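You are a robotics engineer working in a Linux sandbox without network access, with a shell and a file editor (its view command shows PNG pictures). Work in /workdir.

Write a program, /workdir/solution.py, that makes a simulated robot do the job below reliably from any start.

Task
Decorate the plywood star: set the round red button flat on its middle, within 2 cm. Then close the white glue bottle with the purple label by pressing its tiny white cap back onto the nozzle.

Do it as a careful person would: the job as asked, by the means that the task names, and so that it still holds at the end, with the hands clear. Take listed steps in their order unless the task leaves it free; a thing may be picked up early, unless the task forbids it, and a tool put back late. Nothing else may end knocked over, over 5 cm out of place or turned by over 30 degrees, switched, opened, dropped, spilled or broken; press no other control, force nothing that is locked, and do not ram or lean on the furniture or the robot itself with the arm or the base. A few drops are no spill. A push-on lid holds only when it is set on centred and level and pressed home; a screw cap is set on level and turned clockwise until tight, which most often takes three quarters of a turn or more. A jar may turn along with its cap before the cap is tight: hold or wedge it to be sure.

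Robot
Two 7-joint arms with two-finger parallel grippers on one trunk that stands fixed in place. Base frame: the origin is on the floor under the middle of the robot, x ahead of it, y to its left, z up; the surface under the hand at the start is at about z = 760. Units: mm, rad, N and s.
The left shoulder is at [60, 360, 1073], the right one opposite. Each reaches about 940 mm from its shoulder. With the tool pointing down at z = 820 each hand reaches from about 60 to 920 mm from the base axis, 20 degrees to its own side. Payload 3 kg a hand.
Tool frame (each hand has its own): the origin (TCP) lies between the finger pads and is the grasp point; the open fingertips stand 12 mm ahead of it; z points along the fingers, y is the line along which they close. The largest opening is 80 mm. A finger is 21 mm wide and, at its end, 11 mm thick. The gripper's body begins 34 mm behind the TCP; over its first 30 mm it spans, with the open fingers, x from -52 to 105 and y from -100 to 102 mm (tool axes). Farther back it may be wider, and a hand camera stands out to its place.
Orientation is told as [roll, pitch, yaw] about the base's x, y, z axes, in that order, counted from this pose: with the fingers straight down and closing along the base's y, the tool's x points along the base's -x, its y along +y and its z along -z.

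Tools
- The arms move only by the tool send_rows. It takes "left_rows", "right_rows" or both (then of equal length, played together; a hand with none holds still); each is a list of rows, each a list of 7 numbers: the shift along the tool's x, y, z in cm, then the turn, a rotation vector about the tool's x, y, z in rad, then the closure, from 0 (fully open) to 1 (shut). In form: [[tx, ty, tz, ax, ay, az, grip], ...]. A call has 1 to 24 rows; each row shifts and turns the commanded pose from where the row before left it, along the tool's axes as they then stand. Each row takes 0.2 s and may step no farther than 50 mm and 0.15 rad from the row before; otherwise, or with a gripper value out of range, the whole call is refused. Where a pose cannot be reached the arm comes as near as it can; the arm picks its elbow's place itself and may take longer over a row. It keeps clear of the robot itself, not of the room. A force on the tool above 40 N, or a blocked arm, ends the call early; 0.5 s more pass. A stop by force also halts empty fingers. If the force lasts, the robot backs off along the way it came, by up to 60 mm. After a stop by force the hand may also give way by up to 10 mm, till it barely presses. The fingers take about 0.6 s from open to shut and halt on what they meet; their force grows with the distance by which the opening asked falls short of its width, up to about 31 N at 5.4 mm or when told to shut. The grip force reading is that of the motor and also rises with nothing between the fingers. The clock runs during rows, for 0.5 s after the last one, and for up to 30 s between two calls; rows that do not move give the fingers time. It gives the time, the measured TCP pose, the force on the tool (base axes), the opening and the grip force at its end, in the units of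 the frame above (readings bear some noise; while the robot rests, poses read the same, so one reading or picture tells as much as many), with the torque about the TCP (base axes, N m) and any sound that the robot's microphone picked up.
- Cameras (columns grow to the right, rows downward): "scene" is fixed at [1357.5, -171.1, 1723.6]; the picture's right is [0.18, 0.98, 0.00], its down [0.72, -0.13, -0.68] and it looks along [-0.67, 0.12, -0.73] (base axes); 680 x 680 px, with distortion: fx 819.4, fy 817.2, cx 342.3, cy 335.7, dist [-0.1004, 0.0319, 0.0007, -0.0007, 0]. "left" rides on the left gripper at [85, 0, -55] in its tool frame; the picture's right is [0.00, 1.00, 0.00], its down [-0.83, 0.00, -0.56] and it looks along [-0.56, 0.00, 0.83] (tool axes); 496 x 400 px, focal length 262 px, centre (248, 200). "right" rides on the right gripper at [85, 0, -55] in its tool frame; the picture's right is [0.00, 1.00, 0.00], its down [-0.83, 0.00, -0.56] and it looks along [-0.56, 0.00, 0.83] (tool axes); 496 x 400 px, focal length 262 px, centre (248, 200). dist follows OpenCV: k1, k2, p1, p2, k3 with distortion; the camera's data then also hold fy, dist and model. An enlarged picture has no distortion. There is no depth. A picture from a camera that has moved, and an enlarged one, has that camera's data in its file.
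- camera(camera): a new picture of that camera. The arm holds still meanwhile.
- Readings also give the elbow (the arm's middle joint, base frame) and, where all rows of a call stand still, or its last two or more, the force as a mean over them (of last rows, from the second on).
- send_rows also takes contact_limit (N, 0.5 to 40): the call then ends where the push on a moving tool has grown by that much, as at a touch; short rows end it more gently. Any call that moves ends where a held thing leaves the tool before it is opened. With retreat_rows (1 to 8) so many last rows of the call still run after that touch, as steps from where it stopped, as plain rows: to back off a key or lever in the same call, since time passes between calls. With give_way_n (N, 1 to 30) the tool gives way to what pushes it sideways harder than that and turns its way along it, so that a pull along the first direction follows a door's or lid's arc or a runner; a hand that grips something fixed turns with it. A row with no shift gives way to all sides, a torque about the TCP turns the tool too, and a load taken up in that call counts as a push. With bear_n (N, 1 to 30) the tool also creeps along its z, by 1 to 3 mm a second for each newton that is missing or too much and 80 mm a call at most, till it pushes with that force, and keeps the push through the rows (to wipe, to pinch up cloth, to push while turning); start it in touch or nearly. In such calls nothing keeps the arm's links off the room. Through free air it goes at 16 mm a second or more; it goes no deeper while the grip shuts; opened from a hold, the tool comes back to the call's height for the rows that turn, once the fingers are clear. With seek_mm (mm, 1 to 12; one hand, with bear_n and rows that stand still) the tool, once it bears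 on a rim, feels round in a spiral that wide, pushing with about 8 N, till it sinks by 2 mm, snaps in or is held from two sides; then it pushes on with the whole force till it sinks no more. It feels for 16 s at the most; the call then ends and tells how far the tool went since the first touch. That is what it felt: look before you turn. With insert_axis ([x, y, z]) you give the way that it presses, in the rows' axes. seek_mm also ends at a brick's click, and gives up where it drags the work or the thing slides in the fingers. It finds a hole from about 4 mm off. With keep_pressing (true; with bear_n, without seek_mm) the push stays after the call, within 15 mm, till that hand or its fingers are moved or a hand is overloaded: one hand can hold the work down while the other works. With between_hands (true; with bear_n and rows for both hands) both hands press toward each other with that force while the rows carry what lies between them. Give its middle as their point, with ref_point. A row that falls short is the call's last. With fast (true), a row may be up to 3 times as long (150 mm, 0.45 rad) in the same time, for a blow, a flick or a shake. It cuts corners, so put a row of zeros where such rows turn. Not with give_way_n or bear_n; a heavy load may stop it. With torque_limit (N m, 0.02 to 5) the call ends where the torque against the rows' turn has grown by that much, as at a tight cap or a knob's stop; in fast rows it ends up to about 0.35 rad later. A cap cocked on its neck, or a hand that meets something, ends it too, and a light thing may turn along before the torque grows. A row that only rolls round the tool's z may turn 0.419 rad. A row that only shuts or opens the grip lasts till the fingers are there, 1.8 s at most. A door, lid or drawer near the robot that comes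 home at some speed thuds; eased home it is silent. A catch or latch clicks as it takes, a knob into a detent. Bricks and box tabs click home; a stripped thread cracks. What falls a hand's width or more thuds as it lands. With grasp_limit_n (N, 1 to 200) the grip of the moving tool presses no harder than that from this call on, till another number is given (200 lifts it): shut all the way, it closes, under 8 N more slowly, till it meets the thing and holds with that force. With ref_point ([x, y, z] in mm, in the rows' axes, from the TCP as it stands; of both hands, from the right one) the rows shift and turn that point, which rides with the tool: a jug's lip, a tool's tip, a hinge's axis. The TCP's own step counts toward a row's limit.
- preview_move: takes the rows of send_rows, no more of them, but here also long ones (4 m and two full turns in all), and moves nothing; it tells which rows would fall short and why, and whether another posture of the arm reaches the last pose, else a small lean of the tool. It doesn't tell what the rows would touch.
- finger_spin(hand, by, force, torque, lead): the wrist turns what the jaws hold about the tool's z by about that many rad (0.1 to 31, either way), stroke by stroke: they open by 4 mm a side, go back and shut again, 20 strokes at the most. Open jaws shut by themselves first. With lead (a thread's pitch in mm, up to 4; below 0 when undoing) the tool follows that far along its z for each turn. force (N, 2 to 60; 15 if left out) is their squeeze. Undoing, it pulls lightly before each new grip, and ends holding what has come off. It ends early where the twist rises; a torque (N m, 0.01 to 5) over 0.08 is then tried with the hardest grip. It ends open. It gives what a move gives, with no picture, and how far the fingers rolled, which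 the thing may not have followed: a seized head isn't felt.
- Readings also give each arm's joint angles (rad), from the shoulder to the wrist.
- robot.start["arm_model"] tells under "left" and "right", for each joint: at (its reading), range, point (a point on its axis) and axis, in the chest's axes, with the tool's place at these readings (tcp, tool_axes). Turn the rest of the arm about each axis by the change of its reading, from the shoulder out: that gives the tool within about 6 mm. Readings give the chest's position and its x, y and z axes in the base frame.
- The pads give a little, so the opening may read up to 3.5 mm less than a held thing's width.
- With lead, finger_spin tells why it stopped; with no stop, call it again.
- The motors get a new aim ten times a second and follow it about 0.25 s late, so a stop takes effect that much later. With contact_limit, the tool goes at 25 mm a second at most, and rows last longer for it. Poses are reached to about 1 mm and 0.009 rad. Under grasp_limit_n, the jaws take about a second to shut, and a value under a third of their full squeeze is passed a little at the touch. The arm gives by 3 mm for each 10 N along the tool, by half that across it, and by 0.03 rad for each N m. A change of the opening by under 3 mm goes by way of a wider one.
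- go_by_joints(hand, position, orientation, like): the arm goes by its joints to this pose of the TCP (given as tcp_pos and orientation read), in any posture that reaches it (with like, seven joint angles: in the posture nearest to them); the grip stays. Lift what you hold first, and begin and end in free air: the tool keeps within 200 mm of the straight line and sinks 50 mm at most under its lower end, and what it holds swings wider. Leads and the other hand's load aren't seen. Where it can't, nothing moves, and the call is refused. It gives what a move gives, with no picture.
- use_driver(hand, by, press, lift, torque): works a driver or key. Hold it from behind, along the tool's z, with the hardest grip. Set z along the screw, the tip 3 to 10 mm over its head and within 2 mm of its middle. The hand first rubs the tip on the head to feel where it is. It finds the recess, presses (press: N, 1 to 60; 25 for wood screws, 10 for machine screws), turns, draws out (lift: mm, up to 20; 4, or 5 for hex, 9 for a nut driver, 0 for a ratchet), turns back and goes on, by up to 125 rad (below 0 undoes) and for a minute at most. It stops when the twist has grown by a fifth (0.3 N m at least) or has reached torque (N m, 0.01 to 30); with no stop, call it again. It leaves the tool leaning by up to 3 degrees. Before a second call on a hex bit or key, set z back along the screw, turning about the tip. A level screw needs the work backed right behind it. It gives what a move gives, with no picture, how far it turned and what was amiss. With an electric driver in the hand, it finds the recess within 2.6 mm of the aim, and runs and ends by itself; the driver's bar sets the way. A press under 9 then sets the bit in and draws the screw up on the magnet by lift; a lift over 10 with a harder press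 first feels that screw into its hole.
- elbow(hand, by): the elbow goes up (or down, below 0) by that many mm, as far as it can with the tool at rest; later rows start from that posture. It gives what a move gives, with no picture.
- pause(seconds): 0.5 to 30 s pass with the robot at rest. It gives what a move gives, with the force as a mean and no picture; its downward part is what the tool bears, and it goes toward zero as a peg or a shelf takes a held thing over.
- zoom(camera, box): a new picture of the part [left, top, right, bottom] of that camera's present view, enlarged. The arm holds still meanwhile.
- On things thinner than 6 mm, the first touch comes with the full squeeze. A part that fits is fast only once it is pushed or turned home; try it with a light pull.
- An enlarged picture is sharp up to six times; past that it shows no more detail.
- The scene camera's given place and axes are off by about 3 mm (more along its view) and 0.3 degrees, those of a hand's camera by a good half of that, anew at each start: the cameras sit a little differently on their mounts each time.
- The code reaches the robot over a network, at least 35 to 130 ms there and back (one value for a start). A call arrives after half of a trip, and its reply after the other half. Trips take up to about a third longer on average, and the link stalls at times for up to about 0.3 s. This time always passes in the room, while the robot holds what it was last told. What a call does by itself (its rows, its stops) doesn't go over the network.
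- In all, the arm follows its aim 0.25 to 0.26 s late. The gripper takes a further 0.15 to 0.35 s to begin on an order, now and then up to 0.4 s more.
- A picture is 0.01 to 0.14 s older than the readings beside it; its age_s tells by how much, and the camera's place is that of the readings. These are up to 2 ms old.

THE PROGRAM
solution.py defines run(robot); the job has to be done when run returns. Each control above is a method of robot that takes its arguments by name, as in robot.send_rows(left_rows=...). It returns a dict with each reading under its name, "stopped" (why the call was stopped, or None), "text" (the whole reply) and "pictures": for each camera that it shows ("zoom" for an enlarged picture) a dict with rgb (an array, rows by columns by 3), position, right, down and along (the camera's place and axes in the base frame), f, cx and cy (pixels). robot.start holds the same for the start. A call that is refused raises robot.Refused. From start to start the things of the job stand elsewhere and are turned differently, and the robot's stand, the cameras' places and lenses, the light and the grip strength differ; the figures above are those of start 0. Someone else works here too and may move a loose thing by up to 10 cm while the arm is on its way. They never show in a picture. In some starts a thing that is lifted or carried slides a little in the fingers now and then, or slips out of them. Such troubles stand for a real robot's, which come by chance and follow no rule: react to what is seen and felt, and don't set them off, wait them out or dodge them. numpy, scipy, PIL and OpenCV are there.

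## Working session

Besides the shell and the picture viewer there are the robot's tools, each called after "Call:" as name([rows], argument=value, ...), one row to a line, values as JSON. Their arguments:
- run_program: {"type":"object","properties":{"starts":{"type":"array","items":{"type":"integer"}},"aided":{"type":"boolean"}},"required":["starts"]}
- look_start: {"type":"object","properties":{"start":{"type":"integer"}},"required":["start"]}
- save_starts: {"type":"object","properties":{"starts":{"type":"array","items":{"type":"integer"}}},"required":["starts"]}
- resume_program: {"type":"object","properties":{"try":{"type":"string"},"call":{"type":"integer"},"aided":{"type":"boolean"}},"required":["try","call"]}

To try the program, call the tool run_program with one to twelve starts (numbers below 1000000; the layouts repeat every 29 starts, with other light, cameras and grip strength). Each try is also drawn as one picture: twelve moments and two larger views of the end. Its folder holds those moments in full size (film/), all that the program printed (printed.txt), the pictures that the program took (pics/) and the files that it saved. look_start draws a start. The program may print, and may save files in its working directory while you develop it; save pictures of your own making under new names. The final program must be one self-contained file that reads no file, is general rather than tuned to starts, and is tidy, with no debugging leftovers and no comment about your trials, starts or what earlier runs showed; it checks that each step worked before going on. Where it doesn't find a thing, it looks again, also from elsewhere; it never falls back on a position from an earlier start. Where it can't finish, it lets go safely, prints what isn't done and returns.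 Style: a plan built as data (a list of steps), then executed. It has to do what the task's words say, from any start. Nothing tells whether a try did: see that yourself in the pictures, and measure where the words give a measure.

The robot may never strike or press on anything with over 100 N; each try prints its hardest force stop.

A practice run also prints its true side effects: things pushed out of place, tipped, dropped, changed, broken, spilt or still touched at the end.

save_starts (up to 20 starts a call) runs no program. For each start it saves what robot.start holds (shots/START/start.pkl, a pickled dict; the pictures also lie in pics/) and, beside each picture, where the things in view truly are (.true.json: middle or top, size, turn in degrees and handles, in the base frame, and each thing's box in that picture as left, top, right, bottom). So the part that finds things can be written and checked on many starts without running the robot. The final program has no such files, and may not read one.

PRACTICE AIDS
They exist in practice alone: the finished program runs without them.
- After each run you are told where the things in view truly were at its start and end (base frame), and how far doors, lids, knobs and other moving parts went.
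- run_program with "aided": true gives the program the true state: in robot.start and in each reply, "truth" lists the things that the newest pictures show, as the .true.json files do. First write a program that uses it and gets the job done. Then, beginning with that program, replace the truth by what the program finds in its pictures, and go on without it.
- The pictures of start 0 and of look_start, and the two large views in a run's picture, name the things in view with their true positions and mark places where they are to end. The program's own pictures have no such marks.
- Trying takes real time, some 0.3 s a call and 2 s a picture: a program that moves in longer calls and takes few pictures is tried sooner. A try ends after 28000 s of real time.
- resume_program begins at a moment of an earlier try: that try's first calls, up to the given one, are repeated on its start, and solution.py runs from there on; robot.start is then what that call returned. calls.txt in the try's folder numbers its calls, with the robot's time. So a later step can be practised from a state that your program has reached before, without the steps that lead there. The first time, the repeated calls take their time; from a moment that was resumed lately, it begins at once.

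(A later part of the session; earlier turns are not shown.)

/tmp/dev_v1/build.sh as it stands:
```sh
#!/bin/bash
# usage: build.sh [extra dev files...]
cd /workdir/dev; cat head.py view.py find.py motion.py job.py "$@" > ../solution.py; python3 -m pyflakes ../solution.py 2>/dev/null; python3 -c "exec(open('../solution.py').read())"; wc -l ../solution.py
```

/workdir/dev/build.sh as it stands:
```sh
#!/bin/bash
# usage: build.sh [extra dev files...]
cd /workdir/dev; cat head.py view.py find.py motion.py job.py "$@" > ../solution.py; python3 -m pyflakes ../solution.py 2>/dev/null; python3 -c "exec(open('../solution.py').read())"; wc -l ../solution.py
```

View /tmp/s.png

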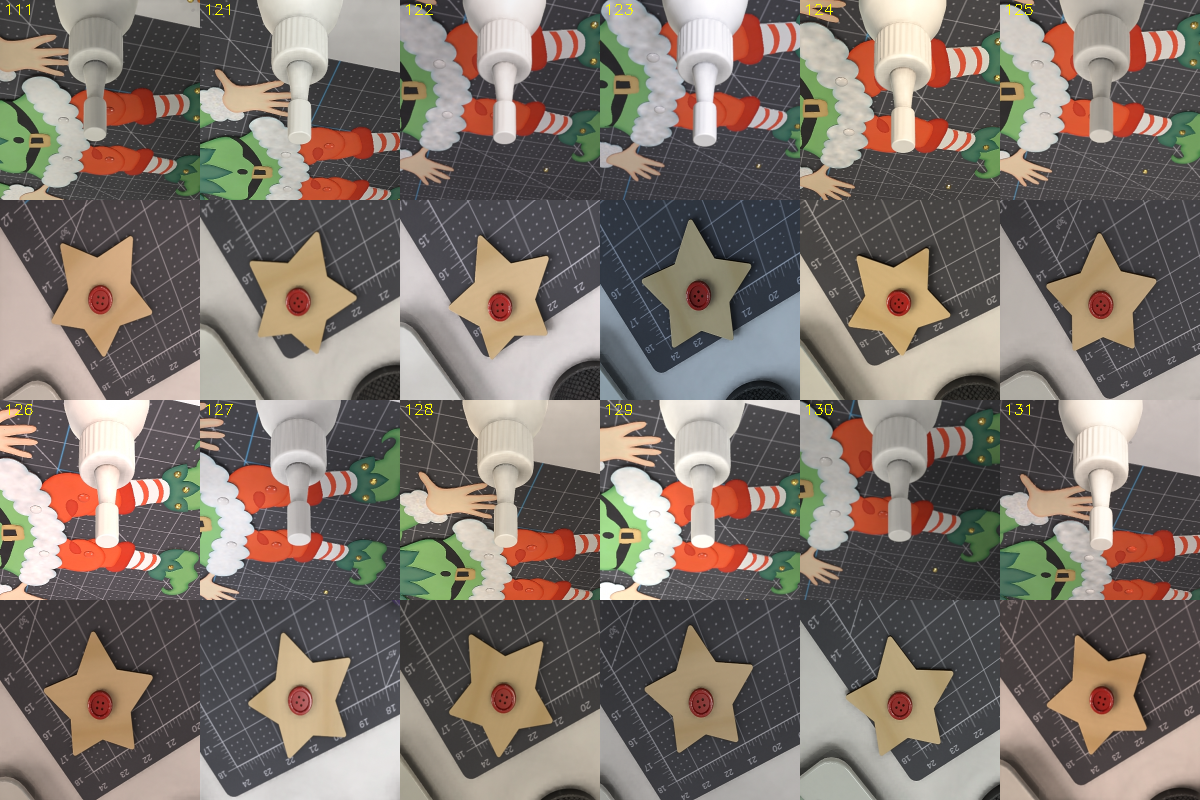

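```bash
cd /workdir && dev/build.sh && sed -n 1,540p solution.py
```

```text
1519 ../solution.py
import math
from collections import Counter
from contextlib import suppress
from dataclasses import dataclass
from functools import cached_property
from itertools import islice
from typing import Callable

import cv2
import numpy as np
from scipy import ndimage
from scipy.spatial.transform import Rotation

TABLE_Z = 761.0
UP = np.array([0.0, 0.0, 1.0])
TOOL_DOWN = np.diag([-1.0, 1.0, -1.0])


class Setback(Exception):
    """A step has not worked out and the plan has to go back."""


def heading(degrees):
    a = math.radians(degrees)
    return np.array([math.cos(a), math.sin(a), 0.0])


def azimuth(vector):
    return math.degrees(math.atan2(vector[1], vector[0]))


def at_height(point, z):
    return np.array([point[0], point[1], z], float)


def unit(vectors):
    return vectors / np.linalg.norm(vectors, axis=-1, keepdims=True)


def spread(a, b):
    """Horizontal distance."""
    return np.linalg.norm((np.asarray(a) - b)[..., :2], axis=-1)


def tool_frame(yaw, lean=0.0):
    """Tool axes: turned by yaw about the vertical, fingers swung by lean towards that heading."""
    return Rotation.from_euler("yz", [-lean, yaw], degrees=True).as_matrix() @ TOOL_DOWN


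# ---------------------------------------------------------------- pictures

EDGE_BINS = 12


class View:
    """A picture with the place of its camera."""

    def __init__(self, picture, white=1.0, on_hand=True):
        self.picture, self.white, self.on_hand = picture, white, on_hand
        rgb = picture["rgb"]
        self.eye = np.array(picture["position"], float)
        self.axes = np.array([picture["right"], picture["down"], picture["along"]], float)
        self.focal, self.centre = picture["f"], np.array([picture["cx"], picture["cy"]])
        self.size = np.array(rgb.shape[1::-1])
        if "dist" in picture:
            lens, ideal = (np.array([[self.focal, 0, self.centre[0]], [0, fy, self.centre[1]], [0, 0, 1]])
                           for fy in (picture.get("fy", self.focal), self.focal))
            rgb = cv2.undistort(rgb, lens, np.array(picture["dist"], float), None, ideal)
        self.rgb = rgb.astype(np.float32) / np.float32(white)

    def pixel(self, points):
        local = (points - self.eye) @ self.axes.T
        return self.centre + self.focal * local[..., :2] / np.maximum(local[..., 2:], 1.0)

    def ray(self, pixels):
        flat = (pixels - self.centre) / self.focal
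        return flat @ self.axes[:2] + self.axes[2]

    def on_level(self, pixels, z):
        rays = self.ray(pixels)
        return self.eye + rays * np.asarray((z - self.eye[2]) / np.minimum(rays[..., 2], -0.05))[..., None]

    def shows(self, pixels):
        return ((pixels >= 2) & (pixels <= self.size - 3)).all(axis=-1)

    def pixels_per_mm(self, point):
        return self.focal / ((point - self.eye) @ self.axes[2])

    def read(self, image, points):
        """The image's values where the points appear, and whether they are in the picture."""
        pixels = np.rint(self.pixel(points)).astype(int)
        shown = self.shows(pixels)
        pixels[~shown] = 0
        return image[pixels[..., 1], pixels[..., 0]], shown

    def clear_of_hand(self, points):
        """Whether the sight of these points passes the camera's own fingers."""
        local = (points - self.eye) @ self.axes.T
        return (local[..., 1] < 0.24 * local[..., 2]) | (not self.on_hand)

    def repainted(self, rgb):
        view = View(self.picture, self.white, self.on_hand)
        view.rgb = rgb
        return view

    def without_lines(self, pixels):
        """The same view with bright lines thinner than this wiped out."""
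        brush = cv2.getStructuringElement(cv2.MORPH_ELLIPSE, (2 * round(pixels / 2) + 1,) * 2)
        return self.repainted(cv2.morphologyEx(self.rgb, cv2.MORPH_OPEN, brush))

    def flatten(self, grid):
        """The picture laid out on a level grid, and where the grid is in sight."""
        pixels = np.float32(self.pixel(grid))
        cell = spread(grid[0, 0], grid[0, 1]) * self.pixels_per_mm(grid.mean(axis=(0, 1)))
        rgb = cv2.remap(cv2.GaussianBlur(self.rgb, (0, 0), 0.4 * cell), pixels, None, cv2.INTER_LINEAR,
                        borderMode=cv2.BORDER_REPLICATE)
        return rgb, self.shows(pixels) & self.clear_of_hand(grid)

    @cached_property
    def brightest(self):
        return np.percentile(self.rgb.min(axis=2), 98)

    def is_white(self, rgb):
        return (np.ptp(rgb, axis=-1) < 0.2 * rgb.max(axis=-1)) & (rgb.min(axis=-1) > 0.52 * self.brightest)

    def tint(self, red, green, blue):
        return self.rgb @ np.float32([red, green, blue]) / (self.rgb.sum(axis=2) + 30)

    @cached_property
    def gradient(self):
        """Steps in relative brightness, from the colour channel that shows them best."""
        smooth = cv2.GaussianBlur(np.log(self.rgb + 25), (0, 0), 1.5)
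        across, down = cv2.Sobel(smooth, -1, 1, 0) * 0.47, cv2.Sobel(smooth, -1, 0, 1) * 0.47
        channel = np.argmax(across ** 2 + down ** 2, axis=2)[..., None]
        return [np.take_along_axis(part, channel, 2)[..., 0] for part in (across, down)]

    @cached_property
    def edges(self):
        across, down = self.gradient
        weak = max(0.03, 2.5 * np.percentile(np.hypot(across, down), 25))
        steps = [(part * 4000).astype(np.int16) for part in (across, down)]
        return cv2.Canny(*steps, weak * 4000, weak * 8000, L2gradient=True) > 0

    @cached_property
    def edge_distance(self):
        """For each direction of the edge normal: pixels to the nearest such edge."""
        normal = np.arctan2(*self.gradient[::-1]) * EDGE_BINS / np.pi
        maps = []
        for k in range(EDGE_BINS):
            off = np.abs((normal - k + EDGE_BINS / 2) % EDGE_BINS - EDGE_BINS / 2)
            maps.append(cv2.distanceTransform(np.uint8(~(self.edges & (off < 1.1))), cv2.DIST_L2, 5))
        return np.array(maps)


def white_of(picture):
    """The camera's colour cast, taking most of what it sees to be grey."""
    rgb = picture["rgb"].reshape(-1, 3).astype(float)
    rgb = rgb[(rgb.min(axis=1) > 50) & (rgb.max(axis=1) < 245)]
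    return np.median(rgb / rgb.mean(axis=1, keepdims=True), axis=0) if len(rgb) > 1000 else np.ones(3)


def level_grid(centre, half, pitch, z):
    steps = np.arange(-half, half + pitch / 2, pitch)
    x, y = np.meshgrid(centre[0] + steps, centre[1] + steps, indexing="ij")
    return np.stack([x, y, np.full_like(x, z)], axis=-1)


# ---------------------------------------------------------------- turned shapes


@dataclass(frozen=True)
class Shape:
    """A turned thing: (height, radius) along its axis, the rings that show, and the part to match."""
    profile: tuple
    rings: tuple
    lowest: float = -math.inf
    spacing: float = 0.7

    def outline(self, place, axis, eye):
        """Points and tangents of the edges seen from the eye."""
        heights, radii = np.array(self.profile, float).T
        rise = (eye - place) @ axis
        away = np.linalg.norm(eye - place - rise * axis)
        front = (eye - place - rise * axis) / away
        points, tangents = [], []
        for height, radius in self.rings:
            angle = np.arange(0, 2 * np.pi, self.spacing / radius)
            points.append(np.c_[radius * np.cos(angle), radius * np.sin(angle), np.full_like(angle, height)])
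            tangents.append(np.c_[-np.sin(angle), np.cos(angle), np.zeros_like(angle)])
        for (h0, r0), (h1, r1) in zip(self.profile, self.profile[1:]):
            slope = (r1 - r0) / (h1 - h0)
            cosine = (r0 + slope * (rise - h0)) / away
            along = np.arange(self.spacing / 2, h1 - h0, self.spacing)[:, None]
            for side in (1, -1) if abs(cosine) < 1 and h0 >= self.lowest else ():
                outward = np.array([cosine, side * math.sqrt(1 - cosine ** 2), 0.0])
                points.append(r0 * outward + h0 * UP + along * (slope * outward + UP))
                tangents.append(np.tile(slope * outward + UP, (len(along), 1)))
        points, tangents = np.vstack(points), np.vstack(tangents)
        sight = points[:, None] + unit([away, 0.0, rise] - points)[:, None] * np.geomspace(0.5, 120, 24)[:, None]
        solid = np.interp(sight[..., 2], heights, radii, left=0, right=0)
        seen = (np.hypot(sight[..., 0], sight[..., 1]) > solid - 0.15).all(axis=1)
        frame = np.array([front, np.cross(axis, front), axis])
        return place + points[seen] @ frame, tangents[seen] @ frame


BOTTLE_HEIGHT = 122.0
CAP_RADIUS, CAP_LENGTH, CAP_BORE, CAP_HOME = 4.2, 10.6, 3.15, 118.0
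BOTTLE_PROFILE = ((0, 17.2), (72.5, 17.2), (79.5, 15), (85.9, 10.6), (98.5, 10.6), (98.6, 4.85), (121.2, 1.5), (122, 1))
BOTTLE_AXIS = np.array([(15, 17.2), (45, 17.2), (72, 17.2), (85, 13.0), (99, 10.6), (124, 4.5)])
CAP_PROFILE = ((-CAP_LENGTH / 2, CAP_RADIUS), (CAP_LENGTH / 2, CAP_RADIUS))
BOTTLE = Shape(BOTTLE_PROFILE, ((1.7, 17.2), (51.5, 17.2), (64.5, 17.2), (86, 10.6), (98.5, 10.6)), spacing=2.0)
NOZZLE = Shape(BOTTLE_PROFILE, ((98.5, 10.6), (121.2, 1.5)), lowest=98.6, spacing=0.7)
NECK = Shape(BOTTLE_PROFILE[:4] + ((97.6, 10.55), (98.3, 9.7), (98.6, 4.7), (110, 3.15)), ((98.3, 9.7),), lowest=85)
TIP = Shape(((111, 3.0),) + BOTTLE_PROFILE[-2:], ((121.2, 1.5),), spacing=0.4)
CAP = Shape(CAP_PROFILE, CAP_PROFILE)
CAP_MOUTH = Shape(CAP_PROFILE, ((CAP_LENGTH / 2 + 0.01, CAP_BORE),), lowest=math.inf, spacing=0.4)
OPEN_CAP = Shape(CAP_PROFILE, CAP.rings + CAP_MOUTH.rings)


@dataclass
class Match:
    place: np.ndarray
    axis: np.ndarray
    score: float

    @property
    def upright(self):
        return abs(self.axis[2]) > 0.5


def agreement(view, shape, place, axis, shifts, tolerance):
    """For each shift of the shape: the share of its outline that lies on edges of the picture."""
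    points, tangents = shape.outline(place, axis, view.eye)
    along = view.pixel(points + 0.1 * tangents) - view.pixel(points)
    bins = np.rint(np.arctan2(along[:, 0], -along[:, 1]) * EDGE_BINS / np.pi).astype(int) % EDGE_BINS
    weights = np.linalg.norm(along, axis=1)
    pixels = np.rint(view.pixel(points + shifts[:, None])).astype(int)
    shown = view.shows(pixels)
    pixels[~shown] = 0
    width = max(1.0, tolerance * view.pixels_per_mm(points.mean(axis=0)))
    near = np.exp(-0.5 * (view.edge_distance[bins, pixels[..., 1], pixels[..., 0]] / width) ** 2)
    return (near * shown) @ weights / np.maximum(shown @ weights, 0.6 * weights.sum())


def lattice(spans, step):
    """Shifts that fill the given half-spans (vectors) about a step apart."""
    ticks = [np.linspace(-1, 1, 2 * math.ceil(np.linalg.norm(span) / step) + 1) for span in spans]
    return np.stack(np.meshgrid(*ticks), axis=-1).reshape(-1, len(spans)) @ np.array(spans)


def match_shape(views, shape, place, spans, step, axis=UP, hinge=None, swing=0.0, finest=0.25):
    """Best pose of a shape: shifted within the spans, and swung about the hinge by up to so many degrees."""
    best, turn_step = Match(np.array(place, float), axis, 0.0), 15.0
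    while True:
        shifts, found = lattice(spans, step), []
        for angle in np.arange(-swing, swing + 0.01, turn_step) if swing else (0.0,):
            turned = Rotation.from_rotvec(hinge * angle, degrees=True).apply(best.axis) if swing else axis
            scores = np.mean([agreement(v, shape, best.place, turned, shifts, 0.7 * step) for v in views], axis=0)
            found.append(Match(best.place + shifts[scores.argmax()], turned, scores.max()))
        best = max(found, key=lambda match: match.score)
        if step <= finest:
            return best
        spans = [unit(np.array(span, float)) * 1.5 * step for span in spans]
        step, swing, turn_step = step / 2, swing and turn_step, turn_step / 2


# ---------------------------------------------------------------- finding the things

AHEAD, LEFT = heading(0), heading(90)
BUTTON_HEIGHT = 4.0
STAR_TIP, STAR_NOTCH, STAR_HEIGHT = 50.0, 27.5, 4.0


def on_table(points):
    return (points[..., 0] > 200) & (points[..., 0] < 1100) & (np.abs(points[..., 1]) < 800)


def match_patch(view, tint, floor, z, pairs, turns, pitch):
    """Where a flat figure of this tint lies: pairs of points just inside and outside its edge must differ."""
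    tint = cv2.GaussianBlur(tint, (0, 0), 0.8)
    rows, columns = np.nonzero(ndimage.binary_fill_holes(tint > floor))
    centres = view.on_level(np.c_[columns, rows], z)
    centres = np.unique(np.rint(centres[on_table(centres)] / pitch), axis=0) * pitch
    if not len(centres):
        return None
    centres[:, 2] = z

    def contrast(places, turn):
        values, shown = view.read(tint, places[:, None, None] + Rotation.from_rotvec(UP * turn, degrees=True)
                                  .apply(pairs.reshape(-1, 3)).reshape(pairs.shape))
        steps = np.clip((values[..., 0] - 1.5 * values[..., 1].clip(0)) / floor, 0, 1) * shown.all(axis=-1)
        return steps.mean(axis=1)

    scores = np.array([contrast(centres, turn) for turn in turns])
    turn, place = np.unravel_index(scores.argmax(), scores.shape)
    places = centres[place] + lattice([6 * AHEAD, 6 * LEFT], 0.75)
    scores = contrast(places, turns[turn])
    return Match(places[scores > scores.max() - 0.03].mean(axis=0), heading(turns[turn]), scores.max())


def find_button(view, level=TABLE_Z):
    redness = np.minimum(view.tint(1, -1, 0), view.tint(1, 0, -1)) - np.abs(view.tint(0, 1, -1))
    pairs = np.array([[heading(a) * 8.5, heading(a) * 15.0] for a in range(0, 360, 15)])
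    match = match_patch(view, redness, 0.12, level + BUTTON_HEIGHT / 2, pairs, [0.0], 2.0)
    return match if match and match.score > 0.9 else None


def find_star(view):
    tan = np.minimum(view.tint(1, 0, -1), 2.5 * view.tint(0, 1, -1))
    corners = np.array([heading(36 * k) * (STAR_NOTCH if k % 2 else STAR_TIP) for k in range(11)])
    sides = np.diff(corners, axis=0)
    outward = unit(np.cross(sides, UP))
    pairs = np.vstack([np.stack([corners[:-1] + share * sides + gap * outward for gap in (-3.5, 3.5)], axis=1)
                       for share in (0.25, 0.5, 0.75)])
    match = match_patch(view, tan, 0.035, TABLE_Z + STAR_HEIGHT, pairs, np.arange(0, 72, 6.0), 3.0)
    return match if match and match.score > 0.82 else None


def find_bottle(view, least=0.38):
    """The foot of the upright bottle, looked for behind the purplest spots."""
    scale = view.pixels_per_mm(view.on_level(view.size / 2, TABLE_Z))
    purple = cv2.GaussianBlur(np.minimum(view.tint(0, -1, 1), 3 * view.tint(1, -1, 0)), (0, 0), max(1.5, 2.5 * scale))
    rows, columns = np.nonzero((purple == ndimage.maximum_filter(purple, round(40 * scale))) & (purple > 0.035))
    labels = view.on_level(np.c_[columns, rows], TABLE_Z + 27)[np.argsort(-purple[rows, columns])]
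    for label in labels[on_table(labels)][:3]:
        foot = at_height(label + 12 * unit(at_height(label - view.eye, 0)), TABLE_Z + 1)
        match = match_shape([view], BOTTLE, foot, [30 * AHEAD, 30 * LEFT], 2.0, finest=1.0)
        if match.score > least:
            return match
    return None


def best_spots(grid, score, least):
    peaks = (score == ndimage.maximum_filter(score, 11)) & (score > least)
    return grid[peaks][np.argsort(-score[peaks])]


def around(image, distance):
    """The image shifted by this many cells in twelve directions."""
    return np.array([np.roll(image, np.rint(distance * heading(a)[:2]).astype(int), (0, 1)) for a in range(0, 360, 30)])


def white_spots(view, centre, half):
    """White specks of the cap's size that have a darker rim all round, the clearest first."""
    grid = level_grid(centre, half, 1.0, TABLE_Z + 6)
    rgb, shown = view.flatten(grid)
    light = np.log(rgb.min(axis=2) + 15)
    core = cv2.GaussianBlur(cv2.morphologyEx(light, cv2.MORPH_OPEN, np.ones((3, 3))), (0, 0), 1.5)
    steps = core - np.minimum(around(light, 5.5), around(light, 7))
    score = (steps / 0.15).clip(-1, 1).mean(axis=0) + 0.3 * np.sort(steps, axis=0)[2].clip(0, 1)
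    return best_spots(grid, score * shown * view.is_white(cv2.GaussianBlur(rgb, (0, 0), 1.5)), 0.5)


def changed_spots(view, earlier, centre, half):
    """Lone specks that differ between two pictures of the fixed camera, the clearest and nearest first."""
    grid = level_grid(centre, half, 2.0, TABLE_Z + 5)
    (now, shown), (before, _) = view.flatten(grid), earlier.flatten(grid)
    change = np.uint8((128 + 256 * np.log((now + 25) / (before + 25))).clip(0, 255))
    change = ((np.float32(change) - cv2.medianBlur(change, 31)) / 256).clip(-0.15, 0.15)
    change = cv2.GaussianBlur(np.abs(cv2.GaussianBlur(change, (0, 0), 1.0)).max(axis=2), (0, 0), 1.5)
    lone = change - np.maximum(around(change, 7), around(change, 10)).max(axis=0)
    return best_spots(grid, lone * shown * on_table(grid) / (1 + spread(grid, centre) / 200), 0.006)


def across_outline(view, cap, offsets):
    """The colours at 48 places round the cap's silhouette, for each offset so many mm outside it."""
    hull = cv2.convexHull(np.float32(view.pixel(CAP.outline(cap.place, cap.axis, view.eye)[0])))[:, 0]
    lengths = np.cumsum(np.linalg.norm(hull - np.roll(hull, 1, axis=0), axis=1))
    stops = np.arange(48) * lengths[-1] / 48
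    points = np.column_stack([np.interp(stops, lengths, part, period=lengths[-1]) for part in hull.T])
    outward = unit(np.roll(points, -1, axis=0) - np.roll(points, 1, axis=0))[:, ::-1] * [1, -1]
    pixels = np.float32(points + np.multiply.outer(offsets, outward) * view.pixels_per_mm(cap.place))
    smooth = cv2.GaussianBlur(view.rgb, (0, 0), 1.0)
    return cv2.remap(smooth, pixels, None, cv2.INTER_NEAREST, borderMode=cv2.BORDER_REPLICATE)


def distinctness(view, cap):
    """A bonus for a match on a white thing that has an edge all round and is joined to nothing coloured."""
    inside, outside, *beyond = across_outline(view, cap, [-0.6, 0.6, 1.2, 2.0, 3.0, 4.5])
    steps = np.abs(np.log((inside.min(axis=1) + 15) / (outside.min(axis=1) + 15)))
    faintest = ndimage.uniform_filter1d(steps, 12, mode="wrap").min()
    coloured = (np.ptp(beyond, axis=2) > 0.25 * (np.max(beyond, axis=2) + 15)).any(axis=0).mean()
    bonus = min(faintest, 0.3) - 0.5 * (steps < 0.02).mean() - 0.6 * np.clip(min(coloured, 0.65 - coloured), 0, 0.25)
    return bonus if cap.score > 0.3 and view.is_white(inside.mean(axis=0)) else -1.0


def likely_spots(view, centre):
    """The white specks around the centre, those most like the cap first."""
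    flat = view.repainted(np.maximum(view.rgb, np.float32(0.4 * view.brightest)))
    poses = [(OPEN_CAP, UP), (CAP, UP)] + [(CAP, heading(a)) for a in np.arange(0, 180, 22.5)]

    def likeness(spot):
        matches = [match_shape([flat], shape, spot, [5 * AHEAD, 5 * LEFT], 0.7, axis, finest=0.7)
                   for shape, axis in poses]
        return max(0.0, *(match.score + distinctness(flat, match) for match in matches))

    return sorted(white_spots(view, centre, 150)[:30], key=likeness, reverse=True)


def find_cap(view, place, level, leeway, like=None):
    """The cap near this place: standing either way up or lying any way round, or else much like an earlier match."""
    smooth = view.without_lines(1.6 * view.pixels_per_mm(place))
    rimmed, plain = (view.repainted(np.maximum(v.rgb, np.float32(0.4 * smooth.brightest))) for v in (view, smooth))
    spans, step = ([8 * AHEAD, 8 * LEFT], 0.5) if like else ([16 * AHEAD, 16 * LEFT], 1.0)
    matches = []
    if not like or like.upright:
        middle = at_height(place, level + 1 + CAP_LENGTH / 2)
        matches = [match_shape([plain], CAP, middle, spans, step), match_shape([rimmed], OPEN_CAP, middle, spans, step)]
        matches[0].score -= 0.1
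    if not like or not like.upright:
        middle = at_height(place, level + 1 + CAP_RADIUS)
        axes = [like.axis] if like else map(heading, range(0, 180, 45))
        matches += [match_shape([plain], CAP, middle, spans, step, axis, UP, 15) for axis in axes]
    for match in matches:
        match.score += distinctness(view, match)
    best = max(matches, key=lambda match: match.score)
    return best if best.score + leeway > (0.36 if like else 0.45) else None


def shows_bore(view, cap):
    """Whether the end that the cap's axis points to is the open one: a bright rim round a darker middle."""
    side = unit(np.cross(cap.axis, cap.place - view.eye))
    circle = Rotation.from_rotvec(np.outer(range(0, 360, 20), cap.axis), degrees=True).apply(side)
    faces = cap.place + CAP_LENGTH / 2 * cap.axis + lattice([0.8 * side, 1.6 * cap.axis], 0.4)[:, None]
    middle, rim = (np.percentile(view.read(view.rgb.mean(axis=2), faces + radius * circle)[0], 25, axis=1)
                   for radius in (1.6, 3.7))
    return (middle / (rim + 1)).min() < 0.56


def spot_held_cap(views, axes, middle, spans):
    """The rough pose of the cap between the fingers: its outline, with a bright top and a dark pad on each side."""
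    up, across, forward = axes.T
    rim = CAP_LENGTH / 2 * up + 3.4 * np.array([across, -across, forward, -forward])
    pads = np.outer([-9.0, -6.0, 6.0, 9.0], across) + 2 * up
    shifts, found = lattice(spans, 0.8), []
    for turn in Rotation.from_rotvec(np.outer(range(-45, 46, 15), across), degrees=True):
        scores = -0.001 * (shifts ** 2).sum(axis=1)
        for view in views:
            top, sides = (view.read(view.rgb.min(axis=2) / view.brightest, middle + shifts[:, None] + points)[0]
                          for points in (turn.apply(rim), pads))
            fit = agreement(view, CAP, middle, turn.apply(up), shifts, 0.56)
            scores += (fit + 0.6 * top.mean(axis=1) - 1.2 * sides.max(axis=1)) / len(views)
        found.append(Match(middle + shifts[scores.argmax()], turn.apply(up), scores.max()))
    return max(found, key=lambda match: match.score)


def find_held_cap(views, expected, axes):
    """The cap, near where each view expects it: placed in the first view, while a second tells how far off it is."""
    up, across, _ = axes.T
    spans = [13 * up, 8 * across]
    cap = spot_held_cap(views[:1], axes, expected[0], spans)
    if len(views) > 1:
        sight, normal = unit(cap.place - views[0].eye), np.cross(expected[1] - views[1].eye, across)
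        spans = [11 * sight, 2.4 * across, 1.6 * np.cross(sight, across)]
        middle = cap.place + sight * ((expected[1] - cap.place) @ normal) / (sight @ normal)
        cap = spot_held_cap(views, axes, middle, spans)
    cap = match_shape(views, CAP, cap.place, unit(np.array(spans)), 1.0, cap.axis, across, 15)
    return cap if cap.score > 0.3 else None


def find_cap_on(view, foot, leeway):
    """How far the cap on the nozzle stands above its home; None if the bare nozzle fits better by the leeway."""
    across, along = unit(np.cross(view.axes[2], UP)), unit(at_height(view.axes[2], 0))
    neck = match_shape([view], NECK, foot, [8 * across, 8 * along], 0.6)
    if neck.score < 0.25:
        raise Setback("the bottle's neck is not in sight")
    cap = match_shape([view], CAP, neck.place + (CAP_HOME + 2) * UP, [1.5 * across, 5 * UP], 0.5)
    tip = match_shape([view], TIP, neck.place, [1.0 * across, 1.0 * UP], 0.5)
    return cap.place[2] - neck.place[2] - CAP_HOME if cap.score + leeway > tip.score else None


# ---------------------------------------------------------------- what else is on the table

LOW_THINGS = TABLE_Z + 28


def tall_points(views):
    """Edge points that stand well above the table, from pictures taken a little apart."""
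    levels = TABLE_Z + np.arange(-8.0, 200.0, 4.0)
    size = tuple(views[0].size)
    corners = np.float32([[0, 0], [size[0], 0], [size[0], size[1] / 2], [0, size[1] / 2]])
    pixels = np.stack(np.meshgrid(np.arange(size[0]), np.arange(size[1])), axis=-1)
    details = []
    for view in views:
        light = cv2.GaussianBlur(np.log(view.rgb.mean(axis=2) + 25), (0, 0), 0.8)
        details.append(light - cv2.GaussianBlur(light, (0, 0), 4))
    points = []
    for view, detail in zip(views, details):
        chosen = view.edges & view.clear_of_hand(view.on_level(pixels, TABLE_Z))
        costs = np.zeros((len(levels), chosen.sum()))
        for other, other_detail in zip(views, details):
            for k, z in enumerate(levels if other is not view else ()):
                warp = cv2.getPerspectiveTransform(corners, np.float32(other.pixel(view.on_level(corners, z))))
                moved = cv2.warpPerspective(other_detail, warp, size, flags=cv2.INTER_LINEAR | cv2.WARP_INVERSE_MAP)
                misfit = cv2.blur((moved - detail) ** 2, (9, 9))[chosen]
                energy = cv2.blur(moved ** 2 + detail ** 2, (9, 9))[chosen]
                costs[k] += misfit / (energy + 5e-5) / (len(views) - 1)
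        least, heights = costs.min(axis=0), levels[costs.argmin(axis=0)]
        rival = np.where(np.abs(levels[:, None] - heights) > 18, costs, 1.0).min(axis=0)
        sure = (least < 0.25) & (rival > 1.5 * least + 0.05) & (heights > LOW_THINGS)
        points.append(view.on_level(pixels[chosen][sure], heights[sure]))
    cells, counts = np.unique(np.rint(np.vstack(points) / 8) * 8, axis=0, return_counts=True)
    cells = cells[(counts >= 5) & on_table(cells)]
    return cells[(np.linalg.norm(cells[:, None] - cells, axis=2) < 20).sum(axis=1) >= 3]


class Ground:
    """How much each spot looks like a thing (1) rather than bare mat, paper or table top (0)."""

    def __init__(self, views, centre, half, bottle=None):
        grid = level_grid(centre, half, 1.0, TABLE_Z + 3)
        self.corner, self.map = grid[0, 0], np.ones(grid.shape[:2])
        for view in views:
            view = view.without_lines(2.0 * view.pixels_per_mm(centre))
            rgb, shown = view.read(np.uint8(view.rgb.clip(0, 255)), grid)
            fine, broad = (cv2.medianBlur(rgb, size) + 25.0 for size in (5, 41))
            contrast = np.abs(np.log(fine / broad)).max(axis=2) / 0.35
            colour = (np.ptp(fine, axis=2) / fine.sum(axis=2) - 0.05) / 0.03
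            rims = view.read(ndimage.distance_transform_edt(~view.edges), grid)[0] < 2 * view.pixels_per_mm(centre)
            rims &= broad.mean(axis=2) > 0.6 * np.percentile(broad, 95)
            things = ndimage.maximum_filter(np.maximum(np.maximum(contrast, colour).clip(0, 1) ** 2, 0.4 * rims), 4)
            sights = unit(grid - view.eye)
            for height, radius in () if bottle is None else BOTTLE_AXIS:
                shown &= np.linalg.norm(np.cross(sights, bottle + height * UP - view.eye), axis=2) > radius + 5
            self.map = np.minimum(self.map, np.where(shown & view.clear_of_hand(grid), things, 1.0))
        self.map = ndimage.grey_opening(self.map, 6)

    def clutter(self, points):
        cells = np.moveaxis((points - self.corner)[..., :2], -1, 0)
        return ndimage.map_coordinates(self.map, cells, order=0, cval=1.0)


# ---------------------------------------------------------------- arms and cameras

CAMERA_IN_TOOL = np.array([85.0, 0.0, -55.0])
SIGHT_IN_TOOL = np.array([-0.563, 0.0, 0.826])
FINGER_LENGTH, FINGER_WIDTH, FINGER_THICKNESS = 12.0, 21.0, 11.0
HAND_BOXES = np.array([[[-35, -103, -250], [35, 103, -34]],
                       [[-55, -30, -250], [108, 30, -34]],
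                       [[-12, -45, -34], [12, 45, FINGER_LENGTH]]], float)
```

```bash
cd /workdir && sed -n 541,1040p solution.py
```

```text
TOUCHED, SLIPPED, FELL_SHORT = "as much as was asked", "left the tool", "the arm fell short"


@dataclass(frozen=True)
class Hold:
    """How a thing is taken: the opening before, the widths that mean it is held, the fingertips' gap to the table."""
    thing: str
    opening: float
    least: float
    most: float
    gap: float = 0.0


def hand_gaps(points, tcp, axes):
    """Distance of each point from the hand; below zero inside it."""
    local = ((points - tcp) @ axes)[..., None, :]
    return np.maximum(HAND_BOXES[:, 0] - local, local - HAND_BOXES[:, 1]).max(axis=-1).min(axis=-1)


def pinch_pose(place, level, yaw, lean):
    """The TCP at which the fingertips touch the level with a small thing at this place between them."""
    axes = tool_frame(yaw, lean)
    pinch = axes @ [6.5 * np.sign(lean), 0.0, 9.0]
    return at_height(place - pinch, level + FINGER_LENGTH * abs(axes[2, 2]) + FINGER_WIDTH / 2 * abs(axes[2, 0]))


class Camera:
    def __init__(self, robot, name, arm=None):
        self.robot, self.name, self.arm = robot, name, arm
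        picture = robot.start["pictures"][name]
        self.white = white_of(picture)
        self.first = View(picture, self.white, arm is not None)
        self.first_pose = (arm.position, arm.axes) if arm else None

    def picture(self):
        return View(self.robot.camera(camera=self.name)["pictures"][self.name], self.white, self.first.on_hand)

    def close_up(self, point, half):
        """An enlarged picture that reaches this many mm to each side of the point."""
        if self.arm:
            point = self.first_pose[0] + self.first_pose[1] @ self.arm.axes.T @ (point - self.arm.position)
        size = self.first.size
        reach = np.clip(half * self.first.pixels_per_mm(point), size[1] / 14, size[1] / 2)
        middle = self.first.pixel(point).clip(reach, size - reach)
        box = [int(v) for v in (*(middle - reach), *(middle + reach))]
        return View(self.robot.zoom(camera=self.name, box=box)["pictures"]["zoom"], self.white, self.first.on_hand)


class Arm:
    """One arm, moved in straight lines. Its aim is the commanded pose, as far as that can be told."""

    def __init__(self, robot, name, side):
        self.robot, self.name, self.side = robot, name, side
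        self.reply, self.heard = robot.start, ""
        self.shoulder = np.array(robot.start["chest position"]) + [60.0, 360.0 * side, 0.0]
        self.rest = np.array([430.0, 450.0 * side, 1060.0])
        self.camera = Camera(robot, name, self)
        self.closure, self.yaw = 0.0, 0.0
        self._adopt_measured_pose()

    @property
    def position(self):
        return np.array(self.reply[self.name + "_tcp_pos"], float)

    @property
    def axes(self):
        return Rotation.from_euler("xyz", self.reply[self.name + "_orientation"]).as_matrix() @ TOOL_DOWN

    @property
    def width(self):
        return self.reply[self.name + "_grip_width"]

    @property
    def load(self):
        return self.reply[self.name + "_ft_force"][2]

    @property
    def holds(self):
        return self.closure == 1.0 and self.width > 4.0

    @property
    def stance(self):
        """Place and posture of the hand, without its height."""
        return *self.aim[:2], self.yaw, self.lean

    @property
    def sideways(self):
        return self.lean < -45

    def bearing(self, point):
        return azimuth(point - self.shoulder)

    def serves(self, point):
        """Whether the point lies on the part of the table, ahead and inwards, that this arm works on."""
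        return 300 < spread(point, self.shoulder) < 900 and -50 < self.side * self.bearing(point) < 15

    def twist(self, point, yaw):
        """How far this yaw over the point is from the middle of the wrist's range."""
        return abs(yaw - self.bearing(point) + 44 * self.side)

    def yaws(self, point, start, every, most_twist=156):
        """The yaws, so many degrees apart, that the wrist can take over this point."""
        return [yaw for yaw in start + np.arange(-720, 721, every) if self.twist(point, yaw) < most_twist]

    def reaches(self, tcp, yaw, lean, spare=0.0):
        forward = tool_frame(yaw, lean)[:, 2]
        wrist = tcp - 207 * forward - self.shoulder
        along = wrist @ forward
        return math.hypot(along, np.linalg.norm(wrist - along * forward) - 88) < 710 - spare

    def within_reach(self, tcp, yaw, lean, spare=0.0):
        """The point itself, or the nearest one towards the shoulder that the hand can get to."""
        while not self.reaches(tcp, yaw, lean, spare):
            tcp = tcp - 5 * heading(self.bearing(tcp))
        return tcp

    def _adopt_measured_pose(self):
        self.aim, self.aim_axes = self.position, self.axes
        self.yaw += (azimuth(np.cross(self.aim_axes[:, 1], UP)) - self.yaw + 180) % 360 - 180
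        self.lean = math.degrees(math.atan2(self.aim_axes[:, 2] @ heading(self.yaw), -self.aim_axes[2, 2]))

    def _send(self, rows, **options):
        rows = [[float(value) for value in (*row, self.closure)] for row in rows]
        self.reply = self.robot.send_rows(**{self.name + "_rows": rows}, **options)
        self.heard += self.reply.get("heard") or ""
        return self.reply["stopped"] or ""

    def _follow(self, goal, posture, step, options):
        """Send the rows of a straight move. Gives the reason if it ends early."""
        start, begin = self.aim, np.array([self.yaw, self.lean])
        way, swing = goal - start, posture - begin
        askew = Rotation.from_matrix(self.aim_axes @ tool_frame(*begin).T).as_rotvec()
        turning = np.linalg.norm(swing) + math.degrees(np.linalg.norm(askew))
        count = math.ceil(max(1, np.linalg.norm(way) / step, turning / 7))
        for first in range(0, count, 24):
            rows, yaw_before = [], self.yaw
            for share in np.arange(first + 1, min(first + 24, count) + 1) / count:
                self.yaw, self.lean = begin + share * swing
                point = start + share * way
                axes = Rotation.from_rotvec((1 - share) * askew).as_matrix() @ tool_frame(self.yaw, self.lean)
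                turn = Rotation.from_matrix(self.aim_axes.T @ axes).as_rotvec()
                rows.append([*((point - self.aim) @ self.aim_axes / 10), *turn])
                self.aim, self.aim_axes = point, axes
            stopped = self._send(rows, **options)
            if TOUCHED in stopped:
                self.aim = start + unit(way) * ((self.position - start) @ unit(way))
                return stopped
            offset, slant = self.position - self.aim, Rotation.from_matrix(self.axes @ self.aim_axes.T).as_rotvec()
            if stopped or np.linalg.norm(offset) > 8 + 0.4 * max(0.0, self.load) or np.linalg.norm(slant) > 0.08:
                self.yaw = (yaw_before + self.yaw) / 2
                self._adopt_measured_pose()
                return stopped or FELL_SHORT
            if np.linalg.norm(way) > 50 and not options:
                self.aim = self.aim + 0.5 * offset
                self.aim_axes = Rotation.from_rotvec(0.3 * slant).as_matrix() @ self.aim_axes
        return ""

    def move(self, goal, yaw=None, lean=None, step=35.0, touch=None):
        """Go in a straight line, so many mm a row. True if a push of `touch` newtons ended the move."""
        posture = np.array([self.yaw if yaw is None else yaw, self.lean if lean is None else lean])
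        options, held = {} if touch is None else {"contact_limit": float(touch)}, self.holds
        for _ in range(3):
            stopped = self._follow(np.array(goal, float), posture, step, options)
            if not stopped or TOUCHED in stopped:
                return bool(stopped)
            if stopped != FELL_SHORT and (held or SLIPPED not in stopped):
                break
        raise Setback(stopped)

    def settle(self, goal):
        """Go to the goal and correct what the readings show to be left over sideways."""
        self.move(self.aim + goal - self.position, step=4)
        for _ in range(4):
            if spread(self.position, goal) < 0.4:
                break
            self.move(self.aim + 0.7 * at_height(goal - self.position, 0))

    def feel_down(self, expected):
        """Lower the hand, ever slower, till it touches. Gives the height of the touch over the expected one."""
        for above, step, touch in ((25, 5.0, 6.0), (5, 2.0, 3.0), (-7, 0.6, 2.5)):
            goal = at_height(self.aim, expected + above)
            if self.aim[2] > goal[2] and self.move(goal, step=step, touch=touch):
                return self.position[2] - expected
        raise Setback("the hand met nothing to rest on")

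    def ease_off(self, step):
        """Lift the hand by small steps till it no longer presses down."""
        for _ in range(6):
            self.move(self.aim + (step + 0.15 * max(0.0, self.load - 2.5)) * UP)
            if self.load < 2.5:
                return

    def open(self, width):
        self.closure = 1 - width / 80
        self._send([np.zeros(6)])

    def grip(self, force):
        self.closure = 1.0
        self._send([np.zeros(6)], grasp_limit_n=float(force))

    def has(self, hold):
        return self.holds and hold.least < self.width < hold.most

    def expect(self, hold):
        if not self.has(hold):
            raise Setback(f"the {hold.thing} is not in the fingers")

    def take_stock(self):
        """Stand still, so that the fingers close on whatever is left in them, and go on from the measured pose."""
        self._send([np.zeros(6)])
        self._adopt_measured_pose()


# ---------------------------------------------------------------- the job

SAFE_Z, LOW_Z, LOOK_Z, SCAN_Z = 930.0, 805.0, 1000.0, 1085.0
LOOKOUTS = ((560, 130), (700, 130), (400, 130), (560, 420), (700, 420))
BUTTON_HOLD = Hold("button", opening=36.0, least=17.0, most=25.0, gap=0.3)
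COLLAR_HOLD = Hold("bottle", opening=48.0, least=17.0, most=24.0)
CAP_HOLD = Hold("cap", opening=22.0, least=6.0, most=9.6, gap=0.8)
ANY_CAP_HOLD = Hold("cap", opening=22.0, least=6.0, most=12.5, gap=0.8)
BOTTLE_FOOT = np.array([radius * heading(a) for radius in (7, 14, 20, 25) for a in range(0, 360, 15)])
COLLAR_GRIP = 100.0
SIDE_TURN = ((30.0, 0.0), (65.0, -20.0), (105.0, -90.0))
SIDE_YAW, TURN_Z, WATCH_LEAN = SIDE_TURN[-1][0], 910.0, 30.0
TIPPING_LEANS = (15.0, -38.0)


def bottle_gap(foot, tcp, axes):
    return (hand_gaps(foot + BOTTLE_AXIS[:, :1] * UP, tcp, axes) - BOTTLE_AXIS[:, 1]).min()


def capping_place(foot):
    """The TCP of the sideways hand that holds the cap a little above the nozzle."""
    return foot + (BOTTLE_HEIGHT + 23) * UP + 7 * heading(SIDE_YAW)


def watching_place(foot):
    """The TCP of the other hand when its camera looks at the nozzle from the opposite side."""
    sight = tool_frame(SIDE_YAW, WATCH_LEAN) @ (200 * SIGHT_IN_TOOL + CAMERA_IN_TOOL)
    return foot + (BOTTLE_HEIGHT + 8) * UP - sight


def count_near(places, point, distance):
    return sum(spread(place, point) < distance for place in places)


@dataclass
class Grasp:
    tcp: np.ndarray
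    yaw: float
    lean: float
    for_capping: bool = False

    @property
    def stance(self):
        return *self.tcp[:2], self.yaw, self.lean


@dataclass
class Snag:
    """A pinch that failed, and the height at which the fingertips came to rest."""
    place: np.ndarray
    yaw: float
    level: float


class Job:
    """The right hand sets the button; the left one handles bottle and cap while the right camera watches."""

    def __init__(self, robot):
        self.left, self.right = Arm(robot, "left", 1), Arm(robot, "right", -1)
        self.scene = Camera(robot, "scene")
        self.tall, self.leeway = np.empty((0, 3)), 0.0
        self.scanned, self.snags, self.blanks, self.decoys, self.way_back = [], [], [], [], []
        self.star = self.button = self.bottle = self.cap = self.cap_last_at = self.grasp = self.ground = None
        self.star_found = self.button_set = self.cap_at_nozzle = self.capped = False
        for camera in (self.left.camera, self.right.camera, self.scene):
            for name, finder in (("star", find_star), ("button", find_button), ("bottle", find_bottle)):
                match = finder(camera.first)
                if match:
                    setattr(self, name, match.place)

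    # ------------------------------------------------------------ getting about

    def room(self, tcp, yaw, lean, with_bottle=True):
        """The hand's least distance from anything tall."""
        axes = tool_frame(yaw, lean)
        gap = hand_gaps(self.tall, tcp, axes).min(initial=100.0)
        return min(gap, bottle_gap(self.bottle, tcp, axes)) if with_bottle and self.bottle is not None else gap

    def passable(self, start, end, z):
        """Whether the hand has room between two stances; it may begin or end in a tight spot."""
        rooms = np.array([self.room(at_height(pose, z), *pose[2:]) for pose in np.linspace(start, end, 24)])
        ramp = np.arange(24) - 1.0
        return (rooms > np.minimum(rooms[0] + ramp, rooms[-1] + ramp[::-1]).clip(4, 25)).all()

    def low_route(self, arm, goal, yaw):
        """Two stances that lead to the goal close above the table, where a drop does least harm; or none."""
        end, bends = (*goal[:2], yaw, 0), level_grid((arm.aim + goal) / 2, 192, 32.0, LOW_Z).reshape(-1, 3)
        for bend in sorted(bends, key=lambda point: spread(point, arm.aim) + spread(point, goal)):
            for turned in np.linspace(arm.yaw, yaw, 4):
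                via = *bend[:2], turned, 0
                if (arm.twist(bend, turned) < 145 and arm.reaches(bend, turned, 0, spare=10)
                        and self.room(bend, turned, 0) > 25 and self.passable(arm.stance, via, LOW_Z)
                        and self.passable(via, end, LOW_Z)):
                    return via, end
        return ()

    def rise(self, arm, z):
        """Straight up to at least this height; a hand that lies sideways is then turned upright."""
        z = max(z, TURN_Z) if arm.sideways else z
        if arm.aim[2] < z - 4:
            arm.move(arm.within_reach(at_height(arm.aim, z), arm.yaw, arm.lean), step=20)
        if arm.sideways:
            self.retire(self.right)
            for yaw, lean in reversed(SIDE_TURN[:-1]):
                arm.move(arm.aim, yaw, lean)

    def retire(self, arm):
        if np.linalg.norm(arm.aim - arm.rest) > 15:
            self.rise(arm, SAFE_Z)
            arm.move(arm.rest, 0, 0)

    def cross(self, arm, goal, yaw, lean, lowest):
        """Up, across at a height that clears everything, and gently down."""
        height = max(lowest, goal[2])
        while height < LOOK_Z and not self.passable(arm.stance, (*goal[:2], yaw, lean), height):
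            height += 25
        self.rise(arm, height)
        arm.move(arm.within_reach(at_height(goal, height), yaw, lean), yaw, lean)
        if height > goal[2] + 1 and arm.move(goal, step=5, touch=6):
            self.tall = np.vstack([self.tall, arm.position + 34 * UP])
            raise Setback("something is in the hand's way")

    def travel(self, arm, goal, yaw, lean, lowest=SAFE_Z):
        """Go to a pose with the other arm out of the way. Far out, the hand is turned while it is upright."""
        self.retire(self.left if arm is self.right else self.right)
        if arm.sideways:
            self.rise(arm, TURN_Z)
        path = np.linspace(arm.stance, (*goal[:2], yaw, lean), 12)
        if not all(arm.reaches(at_height(pose, goal[2]), *pose[2:], spare=-5) for pose in path[1:-1]):
            for pose in (path[0], path[-1]):
                self.cross(arm, arm.within_reach(at_height(pose, SAFE_Z), 0, 0, spare=20), pose[2], 0, lowest)
        self.cross(arm, goal, yaw, lean, lowest)

    def look_down(self, arm, point, z, yaw=None):
        """Hold the hand over the point, or as near to that as the arm reaches."""
        yaw = arm.bearing(point) if yaw is None else yaw
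        self.travel(arm, arm.within_reach(at_height(point, z), yaw, 0, spare=5), yaw, 0)
        if arm.closure == 1.0 and not arm.holds:
            arm.open(80)

    def clear_hands(self):
        self.retire(self.right)
        self.retire(self.left)

    # ------------------------------------------------------------ looking

    def sights(self, arm, near):
        if near is not None:
            self.look_down(arm, near - 40 * heading(arm.bearing(near)), LOOK_Z)
            yield arm.camera.picture()
        for looker in (arm, self.left if arm is self.right else self.right):
            self.clear_hands()
            yield self.scene.picture()
            for ahead, aside in LOOKOUTS:
                self.look_down(looker, np.array([ahead, aside * looker.side, 0.0]), SCAN_Z, 0.0)
                yield looker.camera.picture()

    def seek(self, finder, thing, arm, near):
        """Look for a thing where it was last, then from one place after another."""
        for view in self.sights(arm, near):
            match = finder(view)
            if match:
                return match.place
        raise Setback(f"the {thing} is nowhere to be seen")

    def scan(self, arm, point):
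        """Learn from three pictures what stands tall around the point."""
        yaw = arm.bearing(point)
        distance = np.clip(spread(point, arm.shoulder) - 55, 330, 700)
        lean = np.clip((spread(point, arm.shoulder) - 55 - distance) / 8, 0, 15)
        views = []
        for back, aside in ((50, 0), (0, -35), (0, 35)):
            tcp = arm.shoulder + (distance - back) * heading(yaw) + aside * heading(yaw + 90)
            self.travel(arm, at_height(tcp, SCAN_Z), yaw, lean)
            views.append(arm.camera.picture())
        self.tall = np.vstack([self.tall, tall_points(views)])
        self.scanned.append(point)
        bottle = find_bottle(views[-1])
        if bottle or self.bottle is not None:
            self.note_bottle(bottle.place if bottle else self.bottle)
        return views

    def scan_once(self, arm, point, within=70):
        if not count_near(self.scanned, point, within):
            self.scan(arm, point)

    # ------------------------------------------------------------ pinching small things

    def snags_at(self, place):
        return [snag for snag in self.snags if spread(snag.place, place) < 20]

    def level_at(self, place):
        """The table's height, or that of a raised surface which the fingers have met twice at this place."""
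        levels = sorted(snag.level for snag in self.snags_at(place) if snag.level > TABLE_Z + 4)
        return next((low for low, high in zip(levels, levels[1:]) if high - low < 2), TABLE_Z)

    def choose_grasp(self, arm, place, yaws, leans, opening=0.0, ground=None, with_bottle=True):
        """The reachable pose with most room for the hand and least under the fingers; None if none has room."""
        tips = lattice([(FINGER_WIDTH / 2 + 4) * AHEAD, (FINGER_THICKNESS / 2 + 4) * LEFT], 1.5)
        tips = np.vstack([tips + side * (opening + FINGER_THICKNESS) / 2 * LEFT for side in (1, -1)])
        options = []
        for yaw in yaws:
            cost = abs(yaw - arm.yaw) / 600 + max(0, arm.twist(place, yaw) - 125) / 40
            cost += 3 * sum(abs((yaw - snag.yaw + 90) % 180 - 90) < 25 for snag in self.snags_at(place))
            if ground:
                cost += 12 * ground.clutter(place + Rotation.from_rotvec(yaw * UP, degrees=True).apply(tips)).mean()
            for lean in leans:
                tcp = pinch_pose(place, self.level_at(place), yaw, lean)
                room = self.room(tcp, yaw, lean, with_bottle)
                if room > 4 and arm.reaches(tcp, yaw, lean):
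                    options.append((cost + abs(lean) / 15 + max(0, 35 - room) / 10, Grasp(tcp, yaw, lean)))
        return min(options, key=lambda option: option[0])[1] if options else None

    def hover(self, arm, place, height):
        """Bring the hand so far above the chosen grasp. A pose that it cannot get to is remembered."""
        try:
            self.travel(arm, self.grasp.tcp + height * UP, self.grasp.yaw, self.grasp.lean)
        except Setback:
            self.snags.append(Snag(place, self.grasp.yaw, TABLE_Z))
            raise

    def pinch(self, arm, place, yaw, hold):
        """From just above: rest the fingertips on the table around the thing, close them and lift it."""
        level = self.level_at(place)
        tcp = pinch_pose(place, level, yaw, arm.lean)
        arm.move(at_height(tcp, arm.aim[2]), yaw)
        arm.settle(at_height(tcp, arm.position[2]))
        early = arm.feel_down(tcp[2])
        if early > 5:
            self.snags.append(Snag(place, yaw, level + early))
            raise Setback(f"a finger came down on something beside the {hold.thing}")
        arm.ease_off(hold.gap)
        arm.grip(12)
        if not arm.has(hold):
            self.snags.append(Snag(place, yaw, level))
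            arm.open(arm.width + 14)
            raise Setback(f"the fingers missed the {hold.thing}")
        arm.move(arm.aim + 30 * UP, step=10)
        arm.expect(hold)

    def set_down(self, arm, expected, hold):
        """Lower the held thing till it rests, let go of it and lift the hand off."""
        if arm.feel_down(expected) > 14:
            raise Setback(f"something is in the way of the {hold.thing}")
        arm.ease_off(hold.gap)
        arm.open(hold.opening)
        arm.move(arm.aim + 55 * UP, step=12)

    # ------------------------------------------------------------ the button

    def find_the_star(self):
        self.star = self.seek(find_star, "star", self.right, self.star)
        self.scan_once(self.right, self.star)
        self.star_found = True

    def find_the_button(self):
        self.button = self.seek(find_button, "button", self.right, self.button)
        self.scan_once(self.right, self.button)

    def see_button(self, half):
        view = self.right.camera.close_up(self.button, half)
        match = find_button(view, self.level_at(self.button))
        if not match or spread(match.place, self.button) > half / 2.5:
            raise Setback("the button is not where it was")
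        self.button = match.place
        return view

    def pick_button(self):
        arm = self.right
        arm.open(BUTTON_HOLD.opening)
        self.look_down(arm, self.button, SAFE_Z)
        ground = Ground([self.see_button(80)], self.button, 70)
        yaws = arm.yaws(self.button, 0, 10)
        self.grasp = self.choose_grasp(arm, self.button, yaws, (0, 12, -12, -22), BUTTON_HOLD.opening, ground)
        if not self.grasp:
            raise Setback("the hand cannot get at the button")
        self.hover(arm, self.button, 55)
        self.see_button(35)
        self.pinch(arm, self.button, self.grasp.yaw, BUTTON_HOLD)

    def set_button(self):
        arm = self.right
        spot = self.choose_grasp(arm, self.star, arm.yaws(self.star, 0, 10), (0, 6, -6, 12, -12, 18, -22, -32))
        if not spot:
            raise Setback("the hand cannot get at the star")
        self.travel(arm, spot.tcp + 55 * UP, spot.yaw, spot.lean, lowest=LOW_Z)
        arm.expect(BUTTON_HOLD)
```

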